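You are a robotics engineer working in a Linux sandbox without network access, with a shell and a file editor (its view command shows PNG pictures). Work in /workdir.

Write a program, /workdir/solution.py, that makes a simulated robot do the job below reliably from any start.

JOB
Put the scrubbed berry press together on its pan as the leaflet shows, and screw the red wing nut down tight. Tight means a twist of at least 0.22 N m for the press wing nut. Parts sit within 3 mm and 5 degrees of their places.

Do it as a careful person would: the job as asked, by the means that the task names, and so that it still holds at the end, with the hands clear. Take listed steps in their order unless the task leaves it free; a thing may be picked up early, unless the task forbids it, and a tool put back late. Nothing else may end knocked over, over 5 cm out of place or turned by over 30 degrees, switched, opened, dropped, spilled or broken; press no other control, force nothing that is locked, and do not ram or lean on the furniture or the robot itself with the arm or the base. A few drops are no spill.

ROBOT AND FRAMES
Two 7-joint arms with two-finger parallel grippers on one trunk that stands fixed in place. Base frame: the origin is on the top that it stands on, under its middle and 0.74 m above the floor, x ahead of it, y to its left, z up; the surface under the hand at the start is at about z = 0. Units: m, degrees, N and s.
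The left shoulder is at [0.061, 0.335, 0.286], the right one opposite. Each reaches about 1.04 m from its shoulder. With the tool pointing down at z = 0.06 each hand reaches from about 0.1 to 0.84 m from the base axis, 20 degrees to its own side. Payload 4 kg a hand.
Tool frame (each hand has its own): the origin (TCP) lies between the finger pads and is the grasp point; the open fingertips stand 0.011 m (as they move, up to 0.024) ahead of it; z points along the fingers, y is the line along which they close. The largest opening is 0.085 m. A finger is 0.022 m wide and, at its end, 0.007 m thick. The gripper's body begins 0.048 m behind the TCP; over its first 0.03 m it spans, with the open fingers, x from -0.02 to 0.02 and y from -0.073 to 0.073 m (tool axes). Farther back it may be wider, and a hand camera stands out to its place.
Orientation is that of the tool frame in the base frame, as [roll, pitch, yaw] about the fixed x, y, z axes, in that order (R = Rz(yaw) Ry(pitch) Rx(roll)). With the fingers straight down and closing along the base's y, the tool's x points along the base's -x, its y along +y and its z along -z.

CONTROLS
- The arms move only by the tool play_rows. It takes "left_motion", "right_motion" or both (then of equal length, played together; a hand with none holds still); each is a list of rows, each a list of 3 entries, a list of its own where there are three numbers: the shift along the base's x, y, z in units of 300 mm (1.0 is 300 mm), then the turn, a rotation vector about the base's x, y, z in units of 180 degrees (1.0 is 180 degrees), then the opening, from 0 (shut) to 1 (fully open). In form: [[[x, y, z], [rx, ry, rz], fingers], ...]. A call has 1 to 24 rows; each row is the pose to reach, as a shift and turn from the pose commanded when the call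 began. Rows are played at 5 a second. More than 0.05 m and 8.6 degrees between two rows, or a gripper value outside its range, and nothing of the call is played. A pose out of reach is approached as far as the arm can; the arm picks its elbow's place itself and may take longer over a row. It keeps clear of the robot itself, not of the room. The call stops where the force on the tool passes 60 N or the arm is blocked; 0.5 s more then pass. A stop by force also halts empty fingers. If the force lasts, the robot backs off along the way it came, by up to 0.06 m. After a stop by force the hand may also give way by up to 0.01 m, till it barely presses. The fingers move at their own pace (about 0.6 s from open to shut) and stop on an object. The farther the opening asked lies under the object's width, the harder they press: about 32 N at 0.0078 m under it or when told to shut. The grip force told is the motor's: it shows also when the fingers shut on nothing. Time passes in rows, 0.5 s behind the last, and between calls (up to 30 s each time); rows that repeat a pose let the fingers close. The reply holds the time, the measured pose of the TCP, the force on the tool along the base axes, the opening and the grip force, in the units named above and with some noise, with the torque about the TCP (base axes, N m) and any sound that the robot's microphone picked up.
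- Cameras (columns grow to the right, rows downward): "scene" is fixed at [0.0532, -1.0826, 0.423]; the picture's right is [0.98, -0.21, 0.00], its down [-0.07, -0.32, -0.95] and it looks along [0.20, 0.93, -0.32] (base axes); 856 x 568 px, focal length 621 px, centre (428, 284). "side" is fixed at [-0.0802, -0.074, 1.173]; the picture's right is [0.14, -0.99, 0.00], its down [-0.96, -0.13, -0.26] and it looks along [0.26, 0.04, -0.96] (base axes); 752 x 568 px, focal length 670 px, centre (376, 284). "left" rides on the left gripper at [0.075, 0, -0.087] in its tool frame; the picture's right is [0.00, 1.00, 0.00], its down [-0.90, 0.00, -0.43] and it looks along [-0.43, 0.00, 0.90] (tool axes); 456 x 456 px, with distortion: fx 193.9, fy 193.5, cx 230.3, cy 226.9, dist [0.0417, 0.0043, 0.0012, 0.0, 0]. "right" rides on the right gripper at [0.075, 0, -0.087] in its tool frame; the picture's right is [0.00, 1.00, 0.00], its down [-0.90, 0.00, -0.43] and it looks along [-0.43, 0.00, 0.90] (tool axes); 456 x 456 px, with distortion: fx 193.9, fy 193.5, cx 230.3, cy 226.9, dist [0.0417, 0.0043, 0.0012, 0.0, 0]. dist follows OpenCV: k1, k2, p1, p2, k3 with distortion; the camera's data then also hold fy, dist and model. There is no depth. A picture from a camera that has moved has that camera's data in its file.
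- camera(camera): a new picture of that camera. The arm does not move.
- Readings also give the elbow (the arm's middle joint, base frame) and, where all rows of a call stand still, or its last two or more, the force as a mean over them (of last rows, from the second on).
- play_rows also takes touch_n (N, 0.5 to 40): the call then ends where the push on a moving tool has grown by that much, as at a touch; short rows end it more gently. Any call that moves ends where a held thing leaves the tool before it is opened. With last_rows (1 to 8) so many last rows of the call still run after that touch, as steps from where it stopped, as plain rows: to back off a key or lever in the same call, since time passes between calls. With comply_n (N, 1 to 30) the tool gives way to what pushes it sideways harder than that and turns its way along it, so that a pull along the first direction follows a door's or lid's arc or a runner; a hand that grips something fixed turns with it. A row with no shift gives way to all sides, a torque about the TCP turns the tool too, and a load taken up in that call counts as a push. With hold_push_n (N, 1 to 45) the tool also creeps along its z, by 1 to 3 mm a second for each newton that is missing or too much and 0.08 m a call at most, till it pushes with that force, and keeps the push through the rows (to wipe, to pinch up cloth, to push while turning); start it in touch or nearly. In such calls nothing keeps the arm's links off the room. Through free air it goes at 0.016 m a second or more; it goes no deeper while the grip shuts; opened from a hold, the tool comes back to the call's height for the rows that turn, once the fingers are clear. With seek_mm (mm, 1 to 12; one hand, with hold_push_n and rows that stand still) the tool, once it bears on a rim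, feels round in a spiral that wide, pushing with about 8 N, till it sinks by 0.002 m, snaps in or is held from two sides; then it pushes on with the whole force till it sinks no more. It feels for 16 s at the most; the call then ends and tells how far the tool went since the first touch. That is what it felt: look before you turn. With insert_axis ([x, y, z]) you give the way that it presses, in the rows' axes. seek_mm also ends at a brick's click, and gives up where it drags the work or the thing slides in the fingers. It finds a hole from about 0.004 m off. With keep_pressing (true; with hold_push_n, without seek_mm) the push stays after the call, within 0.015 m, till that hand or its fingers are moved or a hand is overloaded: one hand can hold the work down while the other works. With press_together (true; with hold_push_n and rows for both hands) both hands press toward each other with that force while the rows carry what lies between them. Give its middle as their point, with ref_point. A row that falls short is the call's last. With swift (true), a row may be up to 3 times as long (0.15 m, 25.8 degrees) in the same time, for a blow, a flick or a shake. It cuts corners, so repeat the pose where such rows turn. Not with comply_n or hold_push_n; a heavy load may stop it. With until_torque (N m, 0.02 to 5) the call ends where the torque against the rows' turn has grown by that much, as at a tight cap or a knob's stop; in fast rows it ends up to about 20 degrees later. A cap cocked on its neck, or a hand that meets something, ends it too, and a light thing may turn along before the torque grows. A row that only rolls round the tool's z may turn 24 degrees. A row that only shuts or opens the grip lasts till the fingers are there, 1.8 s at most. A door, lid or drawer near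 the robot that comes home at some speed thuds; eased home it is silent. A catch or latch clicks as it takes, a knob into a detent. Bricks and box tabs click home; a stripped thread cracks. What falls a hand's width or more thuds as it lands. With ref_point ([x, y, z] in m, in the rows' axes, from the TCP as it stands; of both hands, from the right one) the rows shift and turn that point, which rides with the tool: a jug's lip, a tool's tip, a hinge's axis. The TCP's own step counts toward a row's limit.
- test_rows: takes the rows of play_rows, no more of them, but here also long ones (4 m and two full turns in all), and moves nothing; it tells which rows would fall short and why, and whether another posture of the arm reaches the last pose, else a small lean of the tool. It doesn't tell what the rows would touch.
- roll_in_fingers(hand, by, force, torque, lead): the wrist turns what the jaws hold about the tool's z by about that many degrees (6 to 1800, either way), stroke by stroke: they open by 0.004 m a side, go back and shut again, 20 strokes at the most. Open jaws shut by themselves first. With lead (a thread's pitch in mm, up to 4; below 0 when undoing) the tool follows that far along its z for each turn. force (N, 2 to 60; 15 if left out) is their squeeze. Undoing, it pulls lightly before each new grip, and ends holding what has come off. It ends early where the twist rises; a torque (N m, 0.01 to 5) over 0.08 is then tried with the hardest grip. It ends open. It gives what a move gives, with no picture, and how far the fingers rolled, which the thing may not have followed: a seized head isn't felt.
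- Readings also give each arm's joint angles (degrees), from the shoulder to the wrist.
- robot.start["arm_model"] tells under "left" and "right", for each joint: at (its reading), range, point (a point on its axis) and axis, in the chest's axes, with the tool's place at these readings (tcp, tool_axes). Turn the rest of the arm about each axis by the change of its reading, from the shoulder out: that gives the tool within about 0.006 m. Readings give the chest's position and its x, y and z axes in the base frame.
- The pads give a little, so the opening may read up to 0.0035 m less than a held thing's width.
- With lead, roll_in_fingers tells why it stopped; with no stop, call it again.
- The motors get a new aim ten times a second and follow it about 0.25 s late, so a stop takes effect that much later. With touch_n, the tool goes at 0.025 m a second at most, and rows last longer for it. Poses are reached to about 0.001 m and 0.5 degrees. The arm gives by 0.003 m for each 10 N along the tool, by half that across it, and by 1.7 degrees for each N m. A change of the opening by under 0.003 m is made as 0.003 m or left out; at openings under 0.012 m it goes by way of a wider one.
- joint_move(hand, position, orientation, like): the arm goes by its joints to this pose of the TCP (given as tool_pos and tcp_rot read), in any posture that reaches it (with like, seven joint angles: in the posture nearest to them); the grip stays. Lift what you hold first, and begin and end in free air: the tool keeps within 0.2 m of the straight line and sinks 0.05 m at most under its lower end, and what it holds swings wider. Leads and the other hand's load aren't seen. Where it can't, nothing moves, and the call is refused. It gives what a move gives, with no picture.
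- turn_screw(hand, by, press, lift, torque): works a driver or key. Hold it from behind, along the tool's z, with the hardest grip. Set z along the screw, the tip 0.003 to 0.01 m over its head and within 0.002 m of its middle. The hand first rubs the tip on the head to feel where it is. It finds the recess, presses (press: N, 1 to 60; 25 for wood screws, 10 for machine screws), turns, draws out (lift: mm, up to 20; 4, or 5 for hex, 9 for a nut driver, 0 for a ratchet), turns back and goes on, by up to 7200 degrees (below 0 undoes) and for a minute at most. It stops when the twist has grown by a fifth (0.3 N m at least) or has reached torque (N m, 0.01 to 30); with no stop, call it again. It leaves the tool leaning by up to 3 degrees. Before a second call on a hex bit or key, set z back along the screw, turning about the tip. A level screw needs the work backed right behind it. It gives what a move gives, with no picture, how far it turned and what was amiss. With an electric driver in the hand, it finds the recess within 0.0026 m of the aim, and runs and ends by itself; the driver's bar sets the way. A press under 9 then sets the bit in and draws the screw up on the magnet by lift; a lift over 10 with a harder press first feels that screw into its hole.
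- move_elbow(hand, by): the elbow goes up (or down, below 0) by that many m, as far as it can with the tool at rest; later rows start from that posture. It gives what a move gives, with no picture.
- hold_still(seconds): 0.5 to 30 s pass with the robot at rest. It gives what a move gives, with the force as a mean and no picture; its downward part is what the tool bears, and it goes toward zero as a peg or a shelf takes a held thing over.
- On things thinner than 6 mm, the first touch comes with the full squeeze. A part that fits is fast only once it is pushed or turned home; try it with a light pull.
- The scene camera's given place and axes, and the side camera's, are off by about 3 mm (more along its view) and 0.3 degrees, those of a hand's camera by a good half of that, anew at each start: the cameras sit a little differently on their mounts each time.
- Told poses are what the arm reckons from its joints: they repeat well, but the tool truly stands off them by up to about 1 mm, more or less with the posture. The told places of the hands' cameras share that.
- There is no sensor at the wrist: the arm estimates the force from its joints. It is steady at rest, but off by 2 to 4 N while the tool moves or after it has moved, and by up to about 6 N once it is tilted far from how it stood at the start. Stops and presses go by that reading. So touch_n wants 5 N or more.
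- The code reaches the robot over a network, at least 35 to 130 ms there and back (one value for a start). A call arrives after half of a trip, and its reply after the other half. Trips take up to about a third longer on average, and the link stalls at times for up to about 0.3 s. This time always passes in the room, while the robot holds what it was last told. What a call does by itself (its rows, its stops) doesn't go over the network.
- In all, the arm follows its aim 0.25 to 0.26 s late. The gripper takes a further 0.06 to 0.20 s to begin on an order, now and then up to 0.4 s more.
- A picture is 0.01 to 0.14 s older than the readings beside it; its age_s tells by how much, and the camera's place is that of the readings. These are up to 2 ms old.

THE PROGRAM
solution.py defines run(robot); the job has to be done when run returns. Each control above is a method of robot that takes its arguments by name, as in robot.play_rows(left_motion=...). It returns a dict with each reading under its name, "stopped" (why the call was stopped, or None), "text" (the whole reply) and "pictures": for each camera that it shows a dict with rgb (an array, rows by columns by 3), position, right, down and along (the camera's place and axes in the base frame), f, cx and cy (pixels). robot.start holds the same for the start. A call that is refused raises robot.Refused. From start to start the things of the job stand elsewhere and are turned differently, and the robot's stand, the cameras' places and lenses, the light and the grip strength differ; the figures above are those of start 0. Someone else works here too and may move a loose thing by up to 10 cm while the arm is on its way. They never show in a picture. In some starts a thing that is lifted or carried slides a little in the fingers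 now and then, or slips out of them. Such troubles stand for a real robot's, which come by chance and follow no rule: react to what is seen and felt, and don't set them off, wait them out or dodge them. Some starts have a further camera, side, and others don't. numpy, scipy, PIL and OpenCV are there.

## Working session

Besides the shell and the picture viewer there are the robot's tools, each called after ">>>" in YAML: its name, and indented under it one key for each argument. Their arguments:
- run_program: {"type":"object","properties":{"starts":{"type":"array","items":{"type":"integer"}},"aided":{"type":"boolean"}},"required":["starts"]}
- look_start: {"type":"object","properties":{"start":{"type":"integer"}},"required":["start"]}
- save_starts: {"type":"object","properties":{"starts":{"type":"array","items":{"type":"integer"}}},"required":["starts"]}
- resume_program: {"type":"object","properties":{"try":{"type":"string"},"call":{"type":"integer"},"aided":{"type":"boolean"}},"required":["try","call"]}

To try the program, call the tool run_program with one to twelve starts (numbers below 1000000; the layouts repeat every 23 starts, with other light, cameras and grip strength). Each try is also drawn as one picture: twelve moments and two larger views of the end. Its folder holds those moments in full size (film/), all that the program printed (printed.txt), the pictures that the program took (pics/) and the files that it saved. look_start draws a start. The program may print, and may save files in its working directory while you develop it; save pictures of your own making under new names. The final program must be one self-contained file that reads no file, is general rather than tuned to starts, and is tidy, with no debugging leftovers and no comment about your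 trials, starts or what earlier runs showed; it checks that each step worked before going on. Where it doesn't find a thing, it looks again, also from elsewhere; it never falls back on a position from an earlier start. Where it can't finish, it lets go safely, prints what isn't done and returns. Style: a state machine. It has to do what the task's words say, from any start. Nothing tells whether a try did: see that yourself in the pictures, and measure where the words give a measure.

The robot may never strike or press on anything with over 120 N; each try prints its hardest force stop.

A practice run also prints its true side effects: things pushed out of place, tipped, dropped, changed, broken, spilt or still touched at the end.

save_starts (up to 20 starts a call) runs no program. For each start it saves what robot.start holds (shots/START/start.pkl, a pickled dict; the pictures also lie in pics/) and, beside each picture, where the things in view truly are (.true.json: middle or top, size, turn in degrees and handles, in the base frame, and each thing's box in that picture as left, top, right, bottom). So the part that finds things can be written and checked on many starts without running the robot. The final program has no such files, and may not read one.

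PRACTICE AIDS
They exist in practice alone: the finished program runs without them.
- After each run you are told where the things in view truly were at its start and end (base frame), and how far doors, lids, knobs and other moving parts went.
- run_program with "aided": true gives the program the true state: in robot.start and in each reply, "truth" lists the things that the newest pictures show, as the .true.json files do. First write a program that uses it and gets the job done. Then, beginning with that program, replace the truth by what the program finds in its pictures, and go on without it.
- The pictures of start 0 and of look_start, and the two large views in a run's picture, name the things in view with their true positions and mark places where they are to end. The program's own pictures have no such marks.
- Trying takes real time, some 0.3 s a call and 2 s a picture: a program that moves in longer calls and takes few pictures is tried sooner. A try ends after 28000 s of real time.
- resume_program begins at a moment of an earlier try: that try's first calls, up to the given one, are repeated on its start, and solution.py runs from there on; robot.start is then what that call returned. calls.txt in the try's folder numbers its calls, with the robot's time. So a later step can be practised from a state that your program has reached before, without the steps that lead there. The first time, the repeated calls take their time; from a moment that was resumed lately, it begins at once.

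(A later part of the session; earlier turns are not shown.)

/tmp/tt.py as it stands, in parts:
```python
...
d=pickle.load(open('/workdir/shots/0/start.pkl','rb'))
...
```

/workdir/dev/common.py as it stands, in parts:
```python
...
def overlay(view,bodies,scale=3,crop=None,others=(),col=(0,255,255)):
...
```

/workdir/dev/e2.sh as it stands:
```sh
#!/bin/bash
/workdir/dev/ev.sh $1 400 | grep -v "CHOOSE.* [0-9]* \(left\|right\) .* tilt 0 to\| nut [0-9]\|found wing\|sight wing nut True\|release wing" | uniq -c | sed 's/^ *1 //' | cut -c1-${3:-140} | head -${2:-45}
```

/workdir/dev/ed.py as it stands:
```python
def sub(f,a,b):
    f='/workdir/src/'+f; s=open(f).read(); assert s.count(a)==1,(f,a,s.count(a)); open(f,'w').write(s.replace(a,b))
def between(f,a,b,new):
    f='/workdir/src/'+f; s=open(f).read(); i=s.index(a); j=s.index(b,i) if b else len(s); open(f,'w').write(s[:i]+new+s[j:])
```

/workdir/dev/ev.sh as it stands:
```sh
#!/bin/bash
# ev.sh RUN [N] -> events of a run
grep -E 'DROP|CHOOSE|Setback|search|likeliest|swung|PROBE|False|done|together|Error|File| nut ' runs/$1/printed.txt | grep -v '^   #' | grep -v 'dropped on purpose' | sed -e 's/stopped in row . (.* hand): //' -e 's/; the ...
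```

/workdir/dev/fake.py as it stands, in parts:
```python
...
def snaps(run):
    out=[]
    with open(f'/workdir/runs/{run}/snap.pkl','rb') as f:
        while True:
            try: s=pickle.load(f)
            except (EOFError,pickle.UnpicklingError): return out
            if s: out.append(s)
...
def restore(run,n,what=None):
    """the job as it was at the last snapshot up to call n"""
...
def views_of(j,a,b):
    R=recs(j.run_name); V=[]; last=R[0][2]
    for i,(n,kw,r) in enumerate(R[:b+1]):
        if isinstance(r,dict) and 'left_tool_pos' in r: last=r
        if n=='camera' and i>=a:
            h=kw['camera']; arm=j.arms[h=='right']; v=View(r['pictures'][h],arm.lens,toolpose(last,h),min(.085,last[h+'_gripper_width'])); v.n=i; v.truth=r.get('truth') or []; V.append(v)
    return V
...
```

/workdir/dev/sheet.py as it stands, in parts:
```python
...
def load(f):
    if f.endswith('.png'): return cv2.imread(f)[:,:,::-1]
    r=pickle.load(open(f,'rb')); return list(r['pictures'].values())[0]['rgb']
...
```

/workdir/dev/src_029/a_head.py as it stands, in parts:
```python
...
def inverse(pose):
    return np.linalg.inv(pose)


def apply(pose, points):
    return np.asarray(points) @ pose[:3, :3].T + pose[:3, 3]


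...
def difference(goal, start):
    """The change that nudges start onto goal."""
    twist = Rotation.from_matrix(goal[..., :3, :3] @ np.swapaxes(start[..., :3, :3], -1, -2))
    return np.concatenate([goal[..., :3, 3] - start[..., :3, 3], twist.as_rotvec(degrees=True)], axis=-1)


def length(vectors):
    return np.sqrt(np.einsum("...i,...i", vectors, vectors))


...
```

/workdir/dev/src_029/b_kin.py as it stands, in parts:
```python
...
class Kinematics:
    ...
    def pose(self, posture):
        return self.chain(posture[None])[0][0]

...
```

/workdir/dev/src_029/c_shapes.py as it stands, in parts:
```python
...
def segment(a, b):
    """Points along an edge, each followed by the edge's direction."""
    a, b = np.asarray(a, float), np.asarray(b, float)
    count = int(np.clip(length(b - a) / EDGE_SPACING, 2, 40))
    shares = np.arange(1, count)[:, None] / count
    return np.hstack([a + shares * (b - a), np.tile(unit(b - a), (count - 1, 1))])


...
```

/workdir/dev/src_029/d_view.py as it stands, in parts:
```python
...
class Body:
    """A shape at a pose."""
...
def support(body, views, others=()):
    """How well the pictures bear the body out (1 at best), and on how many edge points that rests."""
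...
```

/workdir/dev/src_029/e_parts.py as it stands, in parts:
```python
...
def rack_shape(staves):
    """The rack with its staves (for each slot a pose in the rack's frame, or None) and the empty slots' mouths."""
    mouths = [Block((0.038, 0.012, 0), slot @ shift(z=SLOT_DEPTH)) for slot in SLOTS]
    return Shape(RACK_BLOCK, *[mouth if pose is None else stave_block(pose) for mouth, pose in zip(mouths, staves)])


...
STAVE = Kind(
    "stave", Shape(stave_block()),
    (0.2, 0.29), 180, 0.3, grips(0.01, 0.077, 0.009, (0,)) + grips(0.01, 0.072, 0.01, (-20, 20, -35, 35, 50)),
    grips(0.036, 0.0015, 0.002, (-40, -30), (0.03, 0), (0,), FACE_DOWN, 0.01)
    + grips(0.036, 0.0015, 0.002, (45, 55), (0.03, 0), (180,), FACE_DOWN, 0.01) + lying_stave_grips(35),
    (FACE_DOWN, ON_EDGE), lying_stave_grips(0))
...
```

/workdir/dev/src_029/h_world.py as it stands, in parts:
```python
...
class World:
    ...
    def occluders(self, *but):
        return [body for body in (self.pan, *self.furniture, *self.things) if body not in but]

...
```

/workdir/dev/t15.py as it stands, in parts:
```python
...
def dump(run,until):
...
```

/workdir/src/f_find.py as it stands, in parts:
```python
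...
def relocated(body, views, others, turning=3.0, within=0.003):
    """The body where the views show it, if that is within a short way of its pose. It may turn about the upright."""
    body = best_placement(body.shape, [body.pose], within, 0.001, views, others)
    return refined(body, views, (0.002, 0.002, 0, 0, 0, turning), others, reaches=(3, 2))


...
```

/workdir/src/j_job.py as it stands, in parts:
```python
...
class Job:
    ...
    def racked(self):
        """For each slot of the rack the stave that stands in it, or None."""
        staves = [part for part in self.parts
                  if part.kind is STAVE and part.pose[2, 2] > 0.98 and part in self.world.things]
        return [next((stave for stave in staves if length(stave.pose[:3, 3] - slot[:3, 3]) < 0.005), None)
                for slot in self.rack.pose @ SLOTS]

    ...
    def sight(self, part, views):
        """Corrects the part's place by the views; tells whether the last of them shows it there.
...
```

```bash
cd /workdir; dev/e2.sh 029_start58 24; grep -n "CHOOSE\|release\|Setback" runs/029_start58/printed.txt | cut -c1-130 | sed -n 1,40p; sed -n '/@428 swung/,/@443 PROBE/p' runs/029_start58/printed.txt | cut -c1-200; cat dev/t75.py
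```

```text
@47 DROP 0.1 [-0.7, 2.4, -0.0, 2.0, -1.9, -0.4] racked 8
@58 likeliest [(0.78, 498, 91), (0.76, 498, 92), (0.69, 481, 90), (0.66, 483, 91), (0.55, 523, 42)]
@58 search stave [283.4, 120.2, 39.5] tilt 91 err [1.4, 1.2, -0.5] tilt 90
@153 DROP 0.06 [0.2, 1.5, -0.0, 3.4, 4.2, 1.8] racked 4
@164 likeliest [(0.9, 428, 90), (0.79, 499, 89), (0.78, 502, 88), (0.74, 507, 88), (0.31, 327, 46)]
@164 search stave [289.1, 308.9, 5.0] tilt 90 err [2.1, 0.9, 0.0] tilt 90
@174 DROP 0.06 [-1.2, 2.3, -0.0, 0.0, -1.0, 1.4] racked 3
@185 likeliest [(0.82, 403, 89), (0.82, 400, 89), (0.81, 400, 89), (0.75, 469, 86), (0.26, 442, 8)]
@185 search stave [345.5, 140.3, 26.3] tilt 89 err [1.5, 0.3, -0.7] tilt 90
@185 CHOOSE stave ASIDE right grip 22 course 0.0 tilt 89 to tilt 90 cost 1.2 [361.3, 95.5]
@198 swung [-0.4, -0.0, -0.0, 0.0, -0.5, -0.0] sup 0.84 tilt 90.5 err [1.4, -1.3, -1.3] tilt 90
@202 swung [0.1, 0.0, 0.0, -0.0, 0.0, 0.0] sup 0.83 tilt 89.9 err [1.0, -0.9, -1.0] tilt 89
@239 CHOOSE stave 10 right grip 0 course 0.0 tilt 8 to tilt 0 cost 0.6 [275.8, 142.2]
@267 CHOOSE stave ASIDE right grip 33 course 0.0 tilt 91 to tilt 90 cost 0.6 [312.2, 158.0]
@280 swung [-0.5, -0.0, 0.8, -0.0, -1.2, 0.0] sup 0.84 tilt 88.6 err [0.5, -1.2, -0.7] tilt 89
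@282 swung [0.1, 0.0, 0.1, 0.0, -0.2, -0.0] sup 0.82 tilt 90.2 err [1.4, -1.3, -1.3] tilt 91
@290 CHOOSE stave 11 right grip 3 course 0.0 tilt 90 to tilt 0 cost 1.4 [484.1, -182.5]
@309 swung [-0.2, -0.0, 0.4, 0.0, 0.1, 0.0] sup 0.81 tilt 0.2 err [1.0, -1.3, -0.5] tilt 0
@311 swung [-0.1, 0.0, 0.1, -0.0, -0.0, -0.0] sup 0.8 tilt 0.2 err [1.3, -1.2, -0.8] tilt 0
@322 CHOOSE stave ASIDE right grip 7 course 0.0 tilt 90 to tilt 0 cost 1.7 [557.5, -142.7]
@337 swung [-1.9, -0.0, 0.3, -0.0, -1.3, 0.0] sup 0.85 tilt 1.2 err [1.4, 0.5, -1.9] tilt 0
@341 swung [-0.8, -0.0, 1.0, 0.0, -0.2, -0.0] sup 0.83 tilt 0.3 err [1.3, 0.4, -2.9] tilt 1
@347 swung [-0.6, -0.0, -0.3, 0.0, -0.5, -0.0] sup 0.69 tilt 0.3 err [0.8, 1.0, -3.1] tilt 1
@347 PROBE 0.1072
46:@37 CHOOSE stave 6 right grip 0 course 0.0 tilt 0 to tilt 0 cost 0.7 [315.3, 120.7] cpu 49
62:Setback in grasp: dropped on purpose
76:@58 CHOOSE stave 6 right grip 0 course 0.0 tilt 0 to tilt 0 cost 0.6 [387.7, 159.5] cpu 107
107:@81 release stave off [0.0, -0.0, -0.7]
114:@86 CHOOSE stave 7 right grip 0 course 0.0 tilt 0 to tilt 0 cost 0.6 [346.4, 180.7] cpu 113
144:@108 release stave off [0.9, 0.2, 0.5]
151:@113 CHOOSE stave 8 right grip 0 course 0.0 tilt 0 to tilt 0 cost 0.7 [305.2, 201.7] cpu 119
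183:@137 release stave off [-0.1, -0.5, -1.5]
190:@142 CHOOSE stave 9 right grip 0 course 0.0 tilt 0 to tilt 0 cost 0.7 [264.1, 222.3] cpu 125
207:Setback in grasp: dropped on purpose
221:@164 CHOOSE stave 9 right grip 0 course 0.0 tilt 0 to tilt 0 cost 0.8 [356.4, 101.1] cpu 191
237:Setback in grasp: dropped on purpose
251:@185 CHOOSE stave ASIDE right grip 22 course 0.0 tilt 89 to tilt 90 cost 1.2 [361.3, 95.5] cpu 259
283:@207 release stave off [0.6, 0.5, -1.1]
290:@212 CHOOSE stave 9 right grip 0 course 0.0 tilt 0 to tilt 0 cost 1.2 [234.8, 164.2] cpu 262
320:@234 release stave off [0.2, 0.1, -0.4]
327:@239 CHOOSE stave 10 right grip 0 course 0.0 tilt 8 to tilt 0 cost 0.6 [275.8, 142.2] cpu 265
358:@262 release stave off [0.0, -0.0, -0.1]
365:@267 CHOOSE stave ASIDE right grip 33 course 0.0 tilt 91 to tilt 90 cost 0.6 [312.2, 158.0] cpu 272
393:@285 release stave off [0.2, 0.1, -1.1]
400:@290 CHOOSE stave 11 right grip 3 course 0.0 tilt 90 to tilt 0 cost 1.4 [484.1, -182.5] cpu 273
437:@317 release stave off [0.6, -0.2, -0.6]
444:@322 CHOOSE stave ASIDE right grip 7 course 0.0 tilt 90 to tilt 0 cost 1.7 [557.5, -142.7] cpu 275
488:@352 release stave off [0.2, -0.1, -3.5]
495:@357 CHOOSE stave 12 right grip 1 course 0.0 tilt 0 to tilt 0 cost 0.7 [234.1, 163.0] cpu 276
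526:@380 release stave off [0.6, 0.7, -0.4]
533:@385 CHOOSE stave ASIDE right grip 22 course 0.006 tilt 90 to tilt 90 cost 1.6 [267.2, 266.7] cpu 282
566:@408 release stave off [1.2, -0.1, -1.2]
573:@413 CHOOSE stave ASIDE right grip 7 course 0.0 tilt 90 to tilt 0 cost 1.6 [557.6, -143.3] cpu 283
684:Setback in insert: the stave did not go home
784:Setback in insert: the stave did not go home
806:@552 release stave off [0.1, -0.2, -1.7]
813:@557 CHOOSE stave ASIDE right grip 6 course 0.0 tilt 90 to tilt 0 cost 0.9 [357.7, -503.7] cpu 290
929:Setback in insert: the stave did not go home
1033:Setback in insert: the stave did not go home
1053:@703 release stave off [0.3, -0.5, -1.9]
1060:@708 CHOOSE stave ASIDE right grip 8 course 0.0 tilt 90 to tilt 0 cost 1.0 [357.1, -502.7] cpu 297
1180:Setback in insert: the stave did not go home
1277:Setback in insert: the stave did not go home
1382:Setback in insert: the stave did not go home
@428 swung [0.3, -0.0, 0.9, -0.0, 0.2, 0.0] sup 0.88 tilt 0.2 err [1.4, 0.5, -0.4] tilt 0
      pan [0.0, 0.0, 0.0]
   #429 820.3s(2054) play_ r 5  [0.2521, 0.1531, 0.1296] [179.8, -59.9, 152.5] F [0.1, -3.3, 3.0] T [0.01, -0.16, -0.43] w 0.0359 22.7 q [14, 69, -52, 81, -12, 62, 112]   
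   #430 821.6s(2056) play_ r 4  [0.253, 0.1528, 0.1286] [-179.4, -59.6, 152.3] F [0.7, -2.8, 3.0] T [0.08, -0.3, -0.54] w 0.0359 22.8 q [15, 69, -51, 80, -11, 63, 111]   
   #431 823.0s(2059) play_ r 4  [0.2523, 0.1529, 0.129] [179.7, -59.9, 152.5] F [0.4, -2.8, 2.5] T [0.13, -0.14, -0.39] w 0.0359 23.0 q [14, 69, -52, 81, -11, 62, 112]   
   #432 camera {'camera': 'right'} 
@432 inhand 0.0 err [-1.3, 1.1, -0.2] tilt 0
@432 swung [-0.7, -0.0, 0.1, -0.0, -0.4, 0.0] sup 0.75 tilt 0.3 err [1.7, 0.4, -0.9] tilt 0
      pan [0.0, 0.0, 0.0]
   #433 824.4s(2062) play_ r 4  [0.2526, 0.1529, 0.1193] [-179.6, -60.3, 151.9] F [0.9, -2.4, 1.9] T [0.0, -0.05, -0.15] w 0.0359 22.4 q [15, 70, -51, 80, -11, 62, 112]   
   #434 827.0s(2066) play_ r 10 {'touch_n': 7.0} [0.2528, 0.1531, 0.1107] [-179.7, -60.3, 152.0] F [0.6, -2.4, 3.1] T [0.1, 0.03, -0.3] w 0.0359 22.7 q [15, 71, -51, 80, -11, 61, 112] stopped in row 1
   #435 828.5s(2068) play_ r 4 {'touch_n': 7.0} [0.2529, 0.153, 0.1107] [-179.7, -60.3, 152.0] F [0.6, -2.4, 3.4] T [0.04, 0.03, -0.29] w 0.0359 23.4 q [15, 71, -51, 80, -11, 61, 112] stopped in row 4
   #436 camera {'camera': 'right'} 
@436 inhand 0.0 err [-0.6, 0.8, -1.0] tilt 0
@436 swung [-0.4, 0.0, 0.3, -0.0, -0.1, 0.0] sup 0.64 tilt 0.2 err [0.8, 0.5, -1.5] tilt 0
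      pan [0.0, 0.0, 0.0]
@436 PROBE 0.1107
   #437 829.3s(2070) play_ r 1  [0.2526, 0.1523, 0.1166] [-179.7, -60.2, 152.0] F [0.5, -2.8, 1.6] T [0.09, 0.05, -0.39] w 0.0359 22.4 q [14, 70, -51, 80, -11, 62, 112]   
   #438 830.6s(2072) play_ r 4  [0.2517, 0.1541, 0.1163] [-179.7, -60.3, 152.0] F [1.0, -3.9, 2.8] T [0.25, -0.2, -0.49] w 0.0359 23.0 q [15, 71, -51, 80, -11, 61, 112]   
   #439 832.0s(2074) play_ r 4  [0.2511, 0.1536, 0.117] [179.8, -59.9, 153.0] F [-0.2, -3.0, 2.5] T [0.03, -0.35, -0.4] w 0.0359 23.3 q [15, 70, -52, 80, -10, 62, 112]   
   #440 833.3s(2077) play_ r 4  [0.2514, 0.1541, 0.1163] [179.9, -60.5, 152.1] F [-0.1, -3.6, 3.3] T [0.03, -0.36, -0.51] w 0.0359 22.8 q [14, 71, -52, 81, -11, 61, 112]   
   #441 835.6s(2080) play_ r 8 {'touch_n': 7.0} [0.251, 0.154, 0.1103] [179.8, -60.6, 152.1] F [-0.1, -3.1, 3.6] T [0.04, -0.31, -0.35] w 0.0359 22.8 q [14, 71, -52, 81, -11, 60, 112] stopped in row 8
   #442 837.1s(2083) play_ r 4 {'touch_n': 7.0} [0.2512, 0.1538, 0.1103] [179.8, -60.6, 152.1] F [-0.1, -3.1, 3.7] T [0.05, -0.28, -0.38] w 0.0359 23.0 q [14, 71, -52, 81, -11, 60, 112] stopped in row
   #443 camera {'camera': 'right'} 
@443 inhand 0.0 err [-0.6, 1.0, -1.8] tilt 0
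@443 swung [-0.3, 0.0, 0.4, 0.0, -0.0, -0.0] sup 0.66 tilt 0.3 err [0.8, 0.8, -2.3] tilt 0
      pan [0.0, 0.0, 0.0]
@443 PROBE 0.1103
from fake import *
ims=[]
for a in sys.argv[1:]:
    run,n=a.split('@'); n=int(n); j=restore(run,n,'carry'); t=j.task; v=views_of(j,n,n)[0]
    b=Body(STAVE.shape,j.pans[t.arm].pose@t.seat.pose); O=j.world.occluders(t.part)
    f=relocated(b,[v],O); im=overlay(v,[f],3,150,O); cv2.putText(im,f'{a} {support(f,[v],O)[0]:.2f}',(4,16),0,.55,(255,255,0),2); ims.append(im)
while len(ims)%4: ims.append(ims[0]*0)
cv2.imwrite('/workdir/v/o.png',np.vstack([np.hstack(ims[i:i+4]) for i in range(0,len(ims),4)])[...,::-1])
```

```bash
cd /workdir/dev && cat > t89.py <<'E'
"""rack as seen while a stave is carried to it"""
from fake import *
ims=[]
for a in sys.argv[1:]:
    run,n=a.split('@'); n=int(n); j=restore(run,n,'carry'); t=j.task; v=views_of(j,n,n)[0]
    held=Body(STAVE.shape,v.tool@inverse(t.hold)); racked=j.racked(); O=j.world.occluders(j.rack,*racked)+[held]
    rack=Body(rack_shape([s and inverse(j.rack.pose)@s.pose for s in racked]),j.rack.pose); f=relocated(rack,[v],O,turning=1)
    slot=j.world.pan.pose@t.seat.pose; d=difference(f.pose@inverse(rack.pose)@slot,slot)
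    print(a,np.round(support(rack,[v],O),2),np.round(support(f,[v],O),2),'slot moves',np.round(d[:3]@slot[:3,:3]*1e3,1),round(d[5],1))
    im=overlay(v,[held,f],3,220,O); cv2.putText(im,a,(4,16),0,.55,(255,255,0),2); ims.append(im)
while len(ims)%2: ims.append(ims[0]*0)
cv2.imwrite('/workdir/v/o.png',np.vstack([np.hstack(ims[i:i+2]) for i in range(0,len(ims),2)])[...,::-1])
E
grep -n "inhand" ../runs/029_start58/printed.txt | awk '{print $1}' | cut -d@ -f2 | tr '\n' ' '; python3 t89.py 029_start58@428 029_start58@432 029_start58@337 029_start58@341
```

```text
73 77 100 102 128 132 198 202 226 230 252 256 280 282 309 311 337 341 347 371 374 399 403 428 432 436 443 448 453 459 463 467 474 479 483 487 490 497 503 509 515 519 525 531 537 544 547 572 575 581 587 593 599 605 609 614 621 628 632 634 639 645 650 657 664 671 677 684 690 696 700 726 730 736 741 748 755 761 766 773 778 783 787 789 793 798 803 810 816 823 828 833 838 842 846 851 857 864 871 877 882 888 895 901 905 909 915 922 927 932 939 946 952 959 966 970 974 978 985 990 997 1004 1011 1018 1025 1032 1036 1039 1043 1050 1057 1063 1070 1075 1081 1088 1095 1101 1103 029_start58@428 [ 0.15 28.  ] [ 0.22 29.  ] slot moves [ 3.4 -1.7  0. ] 0.4
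029_start58@432 [ 0.11 21.  ] [ 0.12 27.  ] slot moves [3.7 3.2 0. ] -0.7
029_start58@337 [ 0.62 27.  ] [ 0.6 23. ] slot moves [-0.8 -0.7  0. ] 0.0
029_start58@341 [ 0.5 18. ] [ 0.33 15.  ] slot moves [-0.8  4.   0. ] 0.2
```

View /workdir/v/o.png

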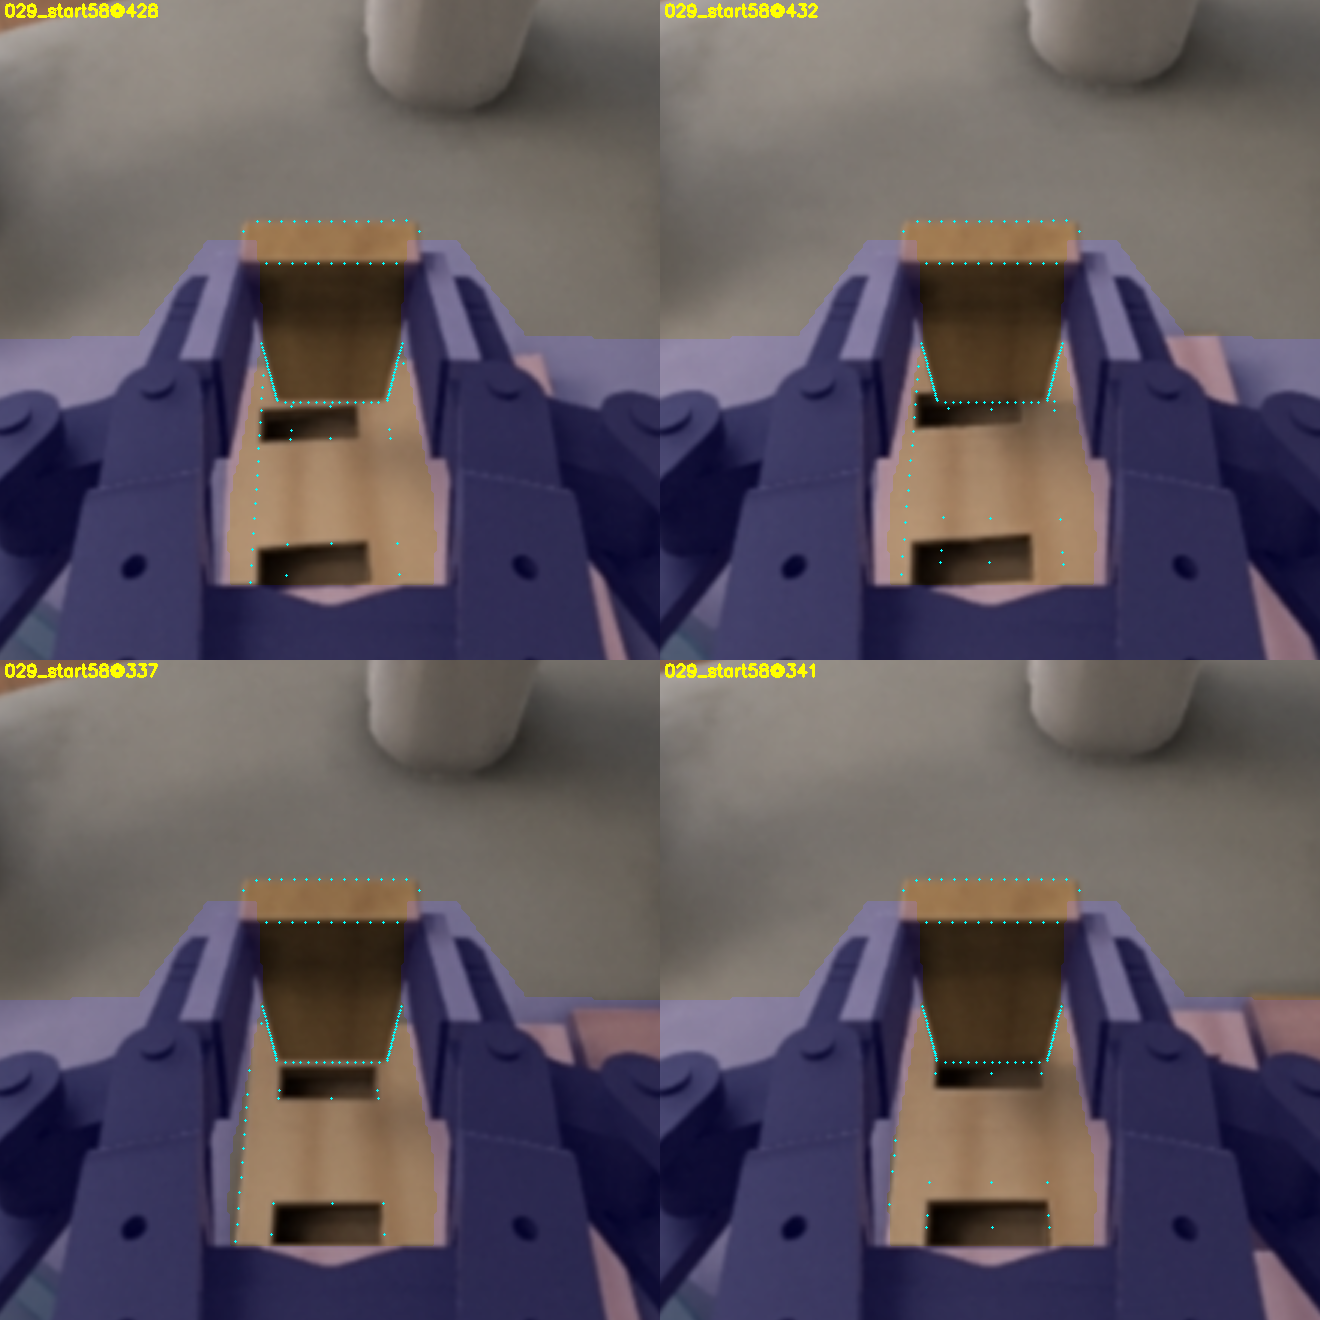

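```bash
cd /workdir && cat src/c_shapes.py src/a_head.py
```

```text
# ---------------------------------------------------------------- shapes

EDGE_SPACING = 0.0025


def segment(a, b):
    """Points along an edge, each followed by the edge's direction."""
    a, b = np.asarray(a, float), np.asarray(b, float)
    count = int(np.clip(length(b - a) / EDGE_SPACING, 2, 40))
    shares = np.arange(1, count)[:, None] / count
    return np.hstack([a + shares * (b - a), np.tile(unit(b - a), (count - 1, 1))])


def circle(centre, radius, u=(1, 0, 0), v=(0, 1, 0)):
    angles = np.linspace(0, 2 * np.pi, int(np.clip(2 * np.pi * radius / EDGE_SPACING, 28, 96)), endpoint=False)
    cos, sin = np.cos(angles)[:, None], np.sin(angles)[:, None]
    return np.hstack([centre + radius * (cos * u + sin * v), cos * v - sin * u])


def outside(*gaps):
    """The signed distance to a solid, from the signed distances to its slabs."""
    return np.sqrt(sum(np.maximum(gap, 0) ** 2 for gap in gaps)) + np.minimum(np.maximum.reduce(gaps), 0)


class Tube:
    """A round tube or disc about the z axis."""

    def __init__(self, inner, outer, bottom, top, at=(0.0, 0.0)):
        self.inner, self.outer, self.bottom, self.top, self.at = inner, outer, bottom, top, at
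        self.rims = [circle(np.array([*at, z]), radius) for radius in (inner, outer) if radius for z in (bottom, top)]

    def distance(self, points):
        radius, z = np.hypot(points[..., 0] - self.at[0], points[..., 1] - self.at[1]), points[..., 2]
        across = np.maximum(radius - self.outer, self.inner - radius) if self.inner else radius - self.outer
        return outside(across, np.maximum(z - self.top, self.bottom - z))

    def edges(self, eye):
        to_eye = eye[:2] - self.at
        if length(to_eye) <= self.outer:
            return self.rims
        sides = np.arctan2(to_eye[1], to_eye[0]) + np.array([-1, 1]) * np.arccos(self.outer / length(to_eye))
        feet = self.at + self.outer * np.column_stack([np.cos(sides), np.sin(sides)])
        return self.rims + [segment([*foot, self.bottom], [*foot, self.top]) for foot in feet]


class Octagon:
    """An eight-sided tube about the z axis, measured to its flats; one flat faces x."""

    def __init__(self, inner, outer, bottom, top):
        self.inner, self.outer, self.bottom, self.top = inner, outer, bottom, top
        half = np.tan(np.pi / 8)
        self.rims = [segment(*apply(turn("z", angle), [(flat, -half * flat, z), (flat, half * flat, z)]))
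                     for flat in (inner, outer) for z in (bottom, top) for angle in range(0, 360, 45)]

    def distance(self, points):
        x, y, z = np.abs(points[..., 0]), np.abs(points[..., 1]), points[..., 2]
        flat = np.maximum(np.maximum(x, y), (x + y) / np.sqrt(2))
        return outside(np.maximum(flat - self.outer, self.inner - flat), np.maximum(z - self.top, self.bottom - z))

    def edges(self, eye):
        return self.rims


class Block:
    def __init__(self, size, pose):
        self.half, self.to_local = np.array(size) / 2, inverse(pose)
        corners = np.array(list(itertools.product((-1, 1), repeat=3)))
        self.rims = [segment(*apply(pose, [a * self.half, b * self.half]))
                     for a, b in itertools.combinations(corners, 2) if (a != b).sum() == 1]

    def distance(self, points):
        return outside(*np.moveaxis(np.abs(apply(self.to_local, points)) - self.half, -1, 0))

    def edges(self, eye):
        return self.rims


class Rod:
    def __init__(self, a, b, radius):
        self.a, self.b, self.radius = np.array(a, float), np.array(b, float), radius

    def distance(self, points):
        span = self.b - self.a
        share = np.clip((points - self.a) @ span / (span @ span), 0, 1)
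        return length(points - self.a - share[..., None] * span) - self.radius

    def edges(self, eye):
        side = self.radius * unit(np.cross(self.b - self.a, eye - self.a))
        return [segment(self.a + offset, self.b + offset) for offset in (side, -side)]


class Ball:
    def __init__(self, centre, radius):
        self.centre, self.radius = np.array(centre, float), radius

    def distance(self, points):
        return length(points - self.centre) - self.radius

    def edges(self, eye):
        _, u, v = np.linalg.svd((eye - self.centre)[None])[2]
        return [circle(self.centre, self.radius, u, v)]


class Shape:
    """A union of solids. Its edges are theirs, unless others are given."""

    def __init__(self, *solids, edges=None):
        self.solids, self.fixed_edges = solids, edges
        self.hulls = [np.vstack([edge[:, :3] for eye in 5 * np.eye(3) + 0.1 for edge in solid.edges(eye)])
                      for solid in solids]
        self.points = np.vstack(self.hulls)
        self.middle = (self.points.min(axis=0) + self.points.max(axis=0)) / 2
        self.radius = length(self.points - self.middle).max()

    def distance(self, points):
        return np.minimum.reduce([solid.distance(points) for solid in self.solids])

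    def edges(self, eye):
        return self.fixed_edges or [edge for solid in self.solids for edge in solid.edges(eye)]
"""Assembles the berry press on its pan and screws the wing nut down.

The parts are found with the hand cameras by fitting their known shapes to the
edges in the pictures. Each grasp is planned on a model of the arms and of what
stands on the table. A state machine (class Job) takes the parts in the
leaflet's order and checks each one before it goes on.

Lengths are in metres and angles in degrees, joint angles in radians.
"""
import itertools
from collections import Counter
from contextlib import suppress
from dataclasses import dataclass, field, replace
from functools import cache, cached_property

import cv2
import numpy as np
from scipy.spatial import cKDTree
from scipy.spatial.transform import Rotation

UP = np.array([0.0, 0.0, 1.0])


# ---------------------------------------------------------------- poses

def shift(x=0.0, y=0.0, z=0.0):
    pose = np.eye(4)
    pose[:3, 3] = x, y, z
    return pose


def turn(axis, degrees):
    i, j = {"x": (1, 2), "y": (2, 0), "z": (0, 1)}[axis]
    cos, sin = np.cos(np.radians(degrees)), np.sin(np.radians(degrees))
    pose = np.eye(4)
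    pose[[i, i, j, j], [i, j, i, j]] = cos, -sin, sin, cos
    return pose


def inverse(pose):
    return np.linalg.inv(pose)


def apply(pose, points):
    return np.asarray(points) @ pose[:3, :3].T + pose[:3, 3]


def nudged(pose, change):
    """The pose shifted and turned about its own origin, in the outer frame's axes."""
    new = pose.copy()
    new[:3, :3] = Rotation.from_rotvec(change[3:], degrees=True).as_matrix() @ pose[:3, :3]
    new[:3, 3] += change[:3]
    return new


def swivelled(pose, pivot, twist):
    """The pose turned about the point pivot by the rotation vector twist."""
    return nudged(shift(*pivot), np.append(np.zeros(3), twist)) @ shift(*-np.array(pivot)) @ pose


def difference(goal, start):
    """The change that nudges start onto goal."""
    twist = Rotation.from_matrix(goal[..., :3, :3] @ np.swapaxes(start[..., :3, :3], -1, -2))
    return np.concatenate([goal[..., :3, 3] - start[..., :3, 3], twist.as_rotvec(degrees=True)], axis=-1)


def length(vectors):
    return np.sqrt(np.einsum("...i,...i", vectors, vectors))


def unit(vectors):
    return vectors / np.maximum(length(vectors), 1e-12)[..., None]


def wrapped(degrees, period=360.0):
    return (degrees + period / 2) % period - period / 2


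def heading(vector):
    return np.degrees(np.arctan2(vector[1], vector[0]))


def angle_between(a, b):
    return np.degrees(np.arccos(np.clip(unit(a) @ unit(b), -1, 1)))


def first(items):
    return items[0]


def aimed(azimuth, tilt=0.0):
    """A tool that points down, then swung by tilt toward azimuth, its camera on that side."""
    return turn("z", azimuth) @ turn("y", -tilt) @ turn("x", 180)
```

```bash
cd /workdir/dev && cat > t90.py <<'E'
"""stave sightings on the way to the rack: error against truth"""
from fake import *
E=[]
for d in sorted(glob.glob("/workdir/runs/026*"))[int(sys.argv[1])::2]:
    run=d.split('/')[-1]
    if not os.path.exists(d+'/log.pkl'): continue
    S=snaps(run)
    for a,b in zip(S,S[1:]):
        if a['what']!='approach' or a['parts'][a['task']['part']][0]!='stave' or b['what']!='carry': continue
        j=restore(run,a['n'],'approach'); V=views_of(j,a['n']+1,b['n'])[:3]; p=j.task.part
        if p not in j.racked(): continue
        sup=[]
        for k in range(len(V)):
            j.sight(p,V[:k+1]); sup.append(support(p,V[k:k+1],j.world.occluders(p))[0])
        T=[x for v in V for x in v.truth if x['name']=='oak stave']
        if not T: continue
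        tr=min(T,key=lambda x:length(np.array(x['centre'])-p.middle))
        E.append((run,a['n'],(p.middle-tr['centre'])@p.pose[:3,:3]*1e3,min(sup)))
pickle.dump(E,open(f'/tmp/{sys.argv[2]}{sys.argv[1]}.pkl','wb'))
E
time (python3 t90.py 0 old & python3 t90.py 1 old; wait)
cat > e32.py <<'E'
from ed import *
sub('c_shapes.py','''        corners = np.array(list(itertools.product((-1, 1), repeat=3)))
        self.rims = [segment(*apply(pose, [a * self.half, b * self.half]))
                     for a, b in itertools.combinations(corners, 2) if (a != b).sum() == 1]''','''        corners = np.array(list(itertools.product(*[sorted({-half, half}) for half in self.half])))
        self.rims = [segment(*apply(pose, [a, b]))
                     for a, b in itertools.combinations(corners, 2) if (a != b).sum() == 1]''')
E
python3 e32.py; time (python3 t90.py 0 new & python3 t90.py 1 new; wait)
python3 - <<'E'
import pickle,numpy as np
for k in('old','new'):
    E=pickle.load(open(f'/tmp/{k}0.pkl','rb'))+pickle.load(open(f'/tmp/{k}1.pkl','rb'))
    e=np.array([x[2] for x in E]); s=np.array([x[3] for x in E]); runs=sorted({x[0] for x in E})
    dev=np.vstack([ (lambda a:a-np.median(a,0))(np.array([x[2] for x in E if x[0]==r])) for r in runs])
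    print(k,len(E),np.sqrt((e**2).mean(0)).round(2),np.abs(e).max(0).round(1),'within run',np.sqrt((dev**2).mean(0)).round(2),np.sort(s)[:6].round(2))
E
```

```text
old 90 [0.51 0.51 0.5 ] [1.3 1.6 0.5] within run [0.38 0.42 0.  ] [0.48 0.5  0.51 0.54 0.56 0.58]
new 90 [0.5  0.49 0.5 ] [1.3 1.5 0.5] within run [0.37 0.4  0.  ] [0.48 0.5  0.52 0.54 0.57 0.58]
real	2m18.076s
user	4m21.615s
sys	0m1.498s

real	2m1.796s
user	3m51.045s
sys	0m1.090s
```

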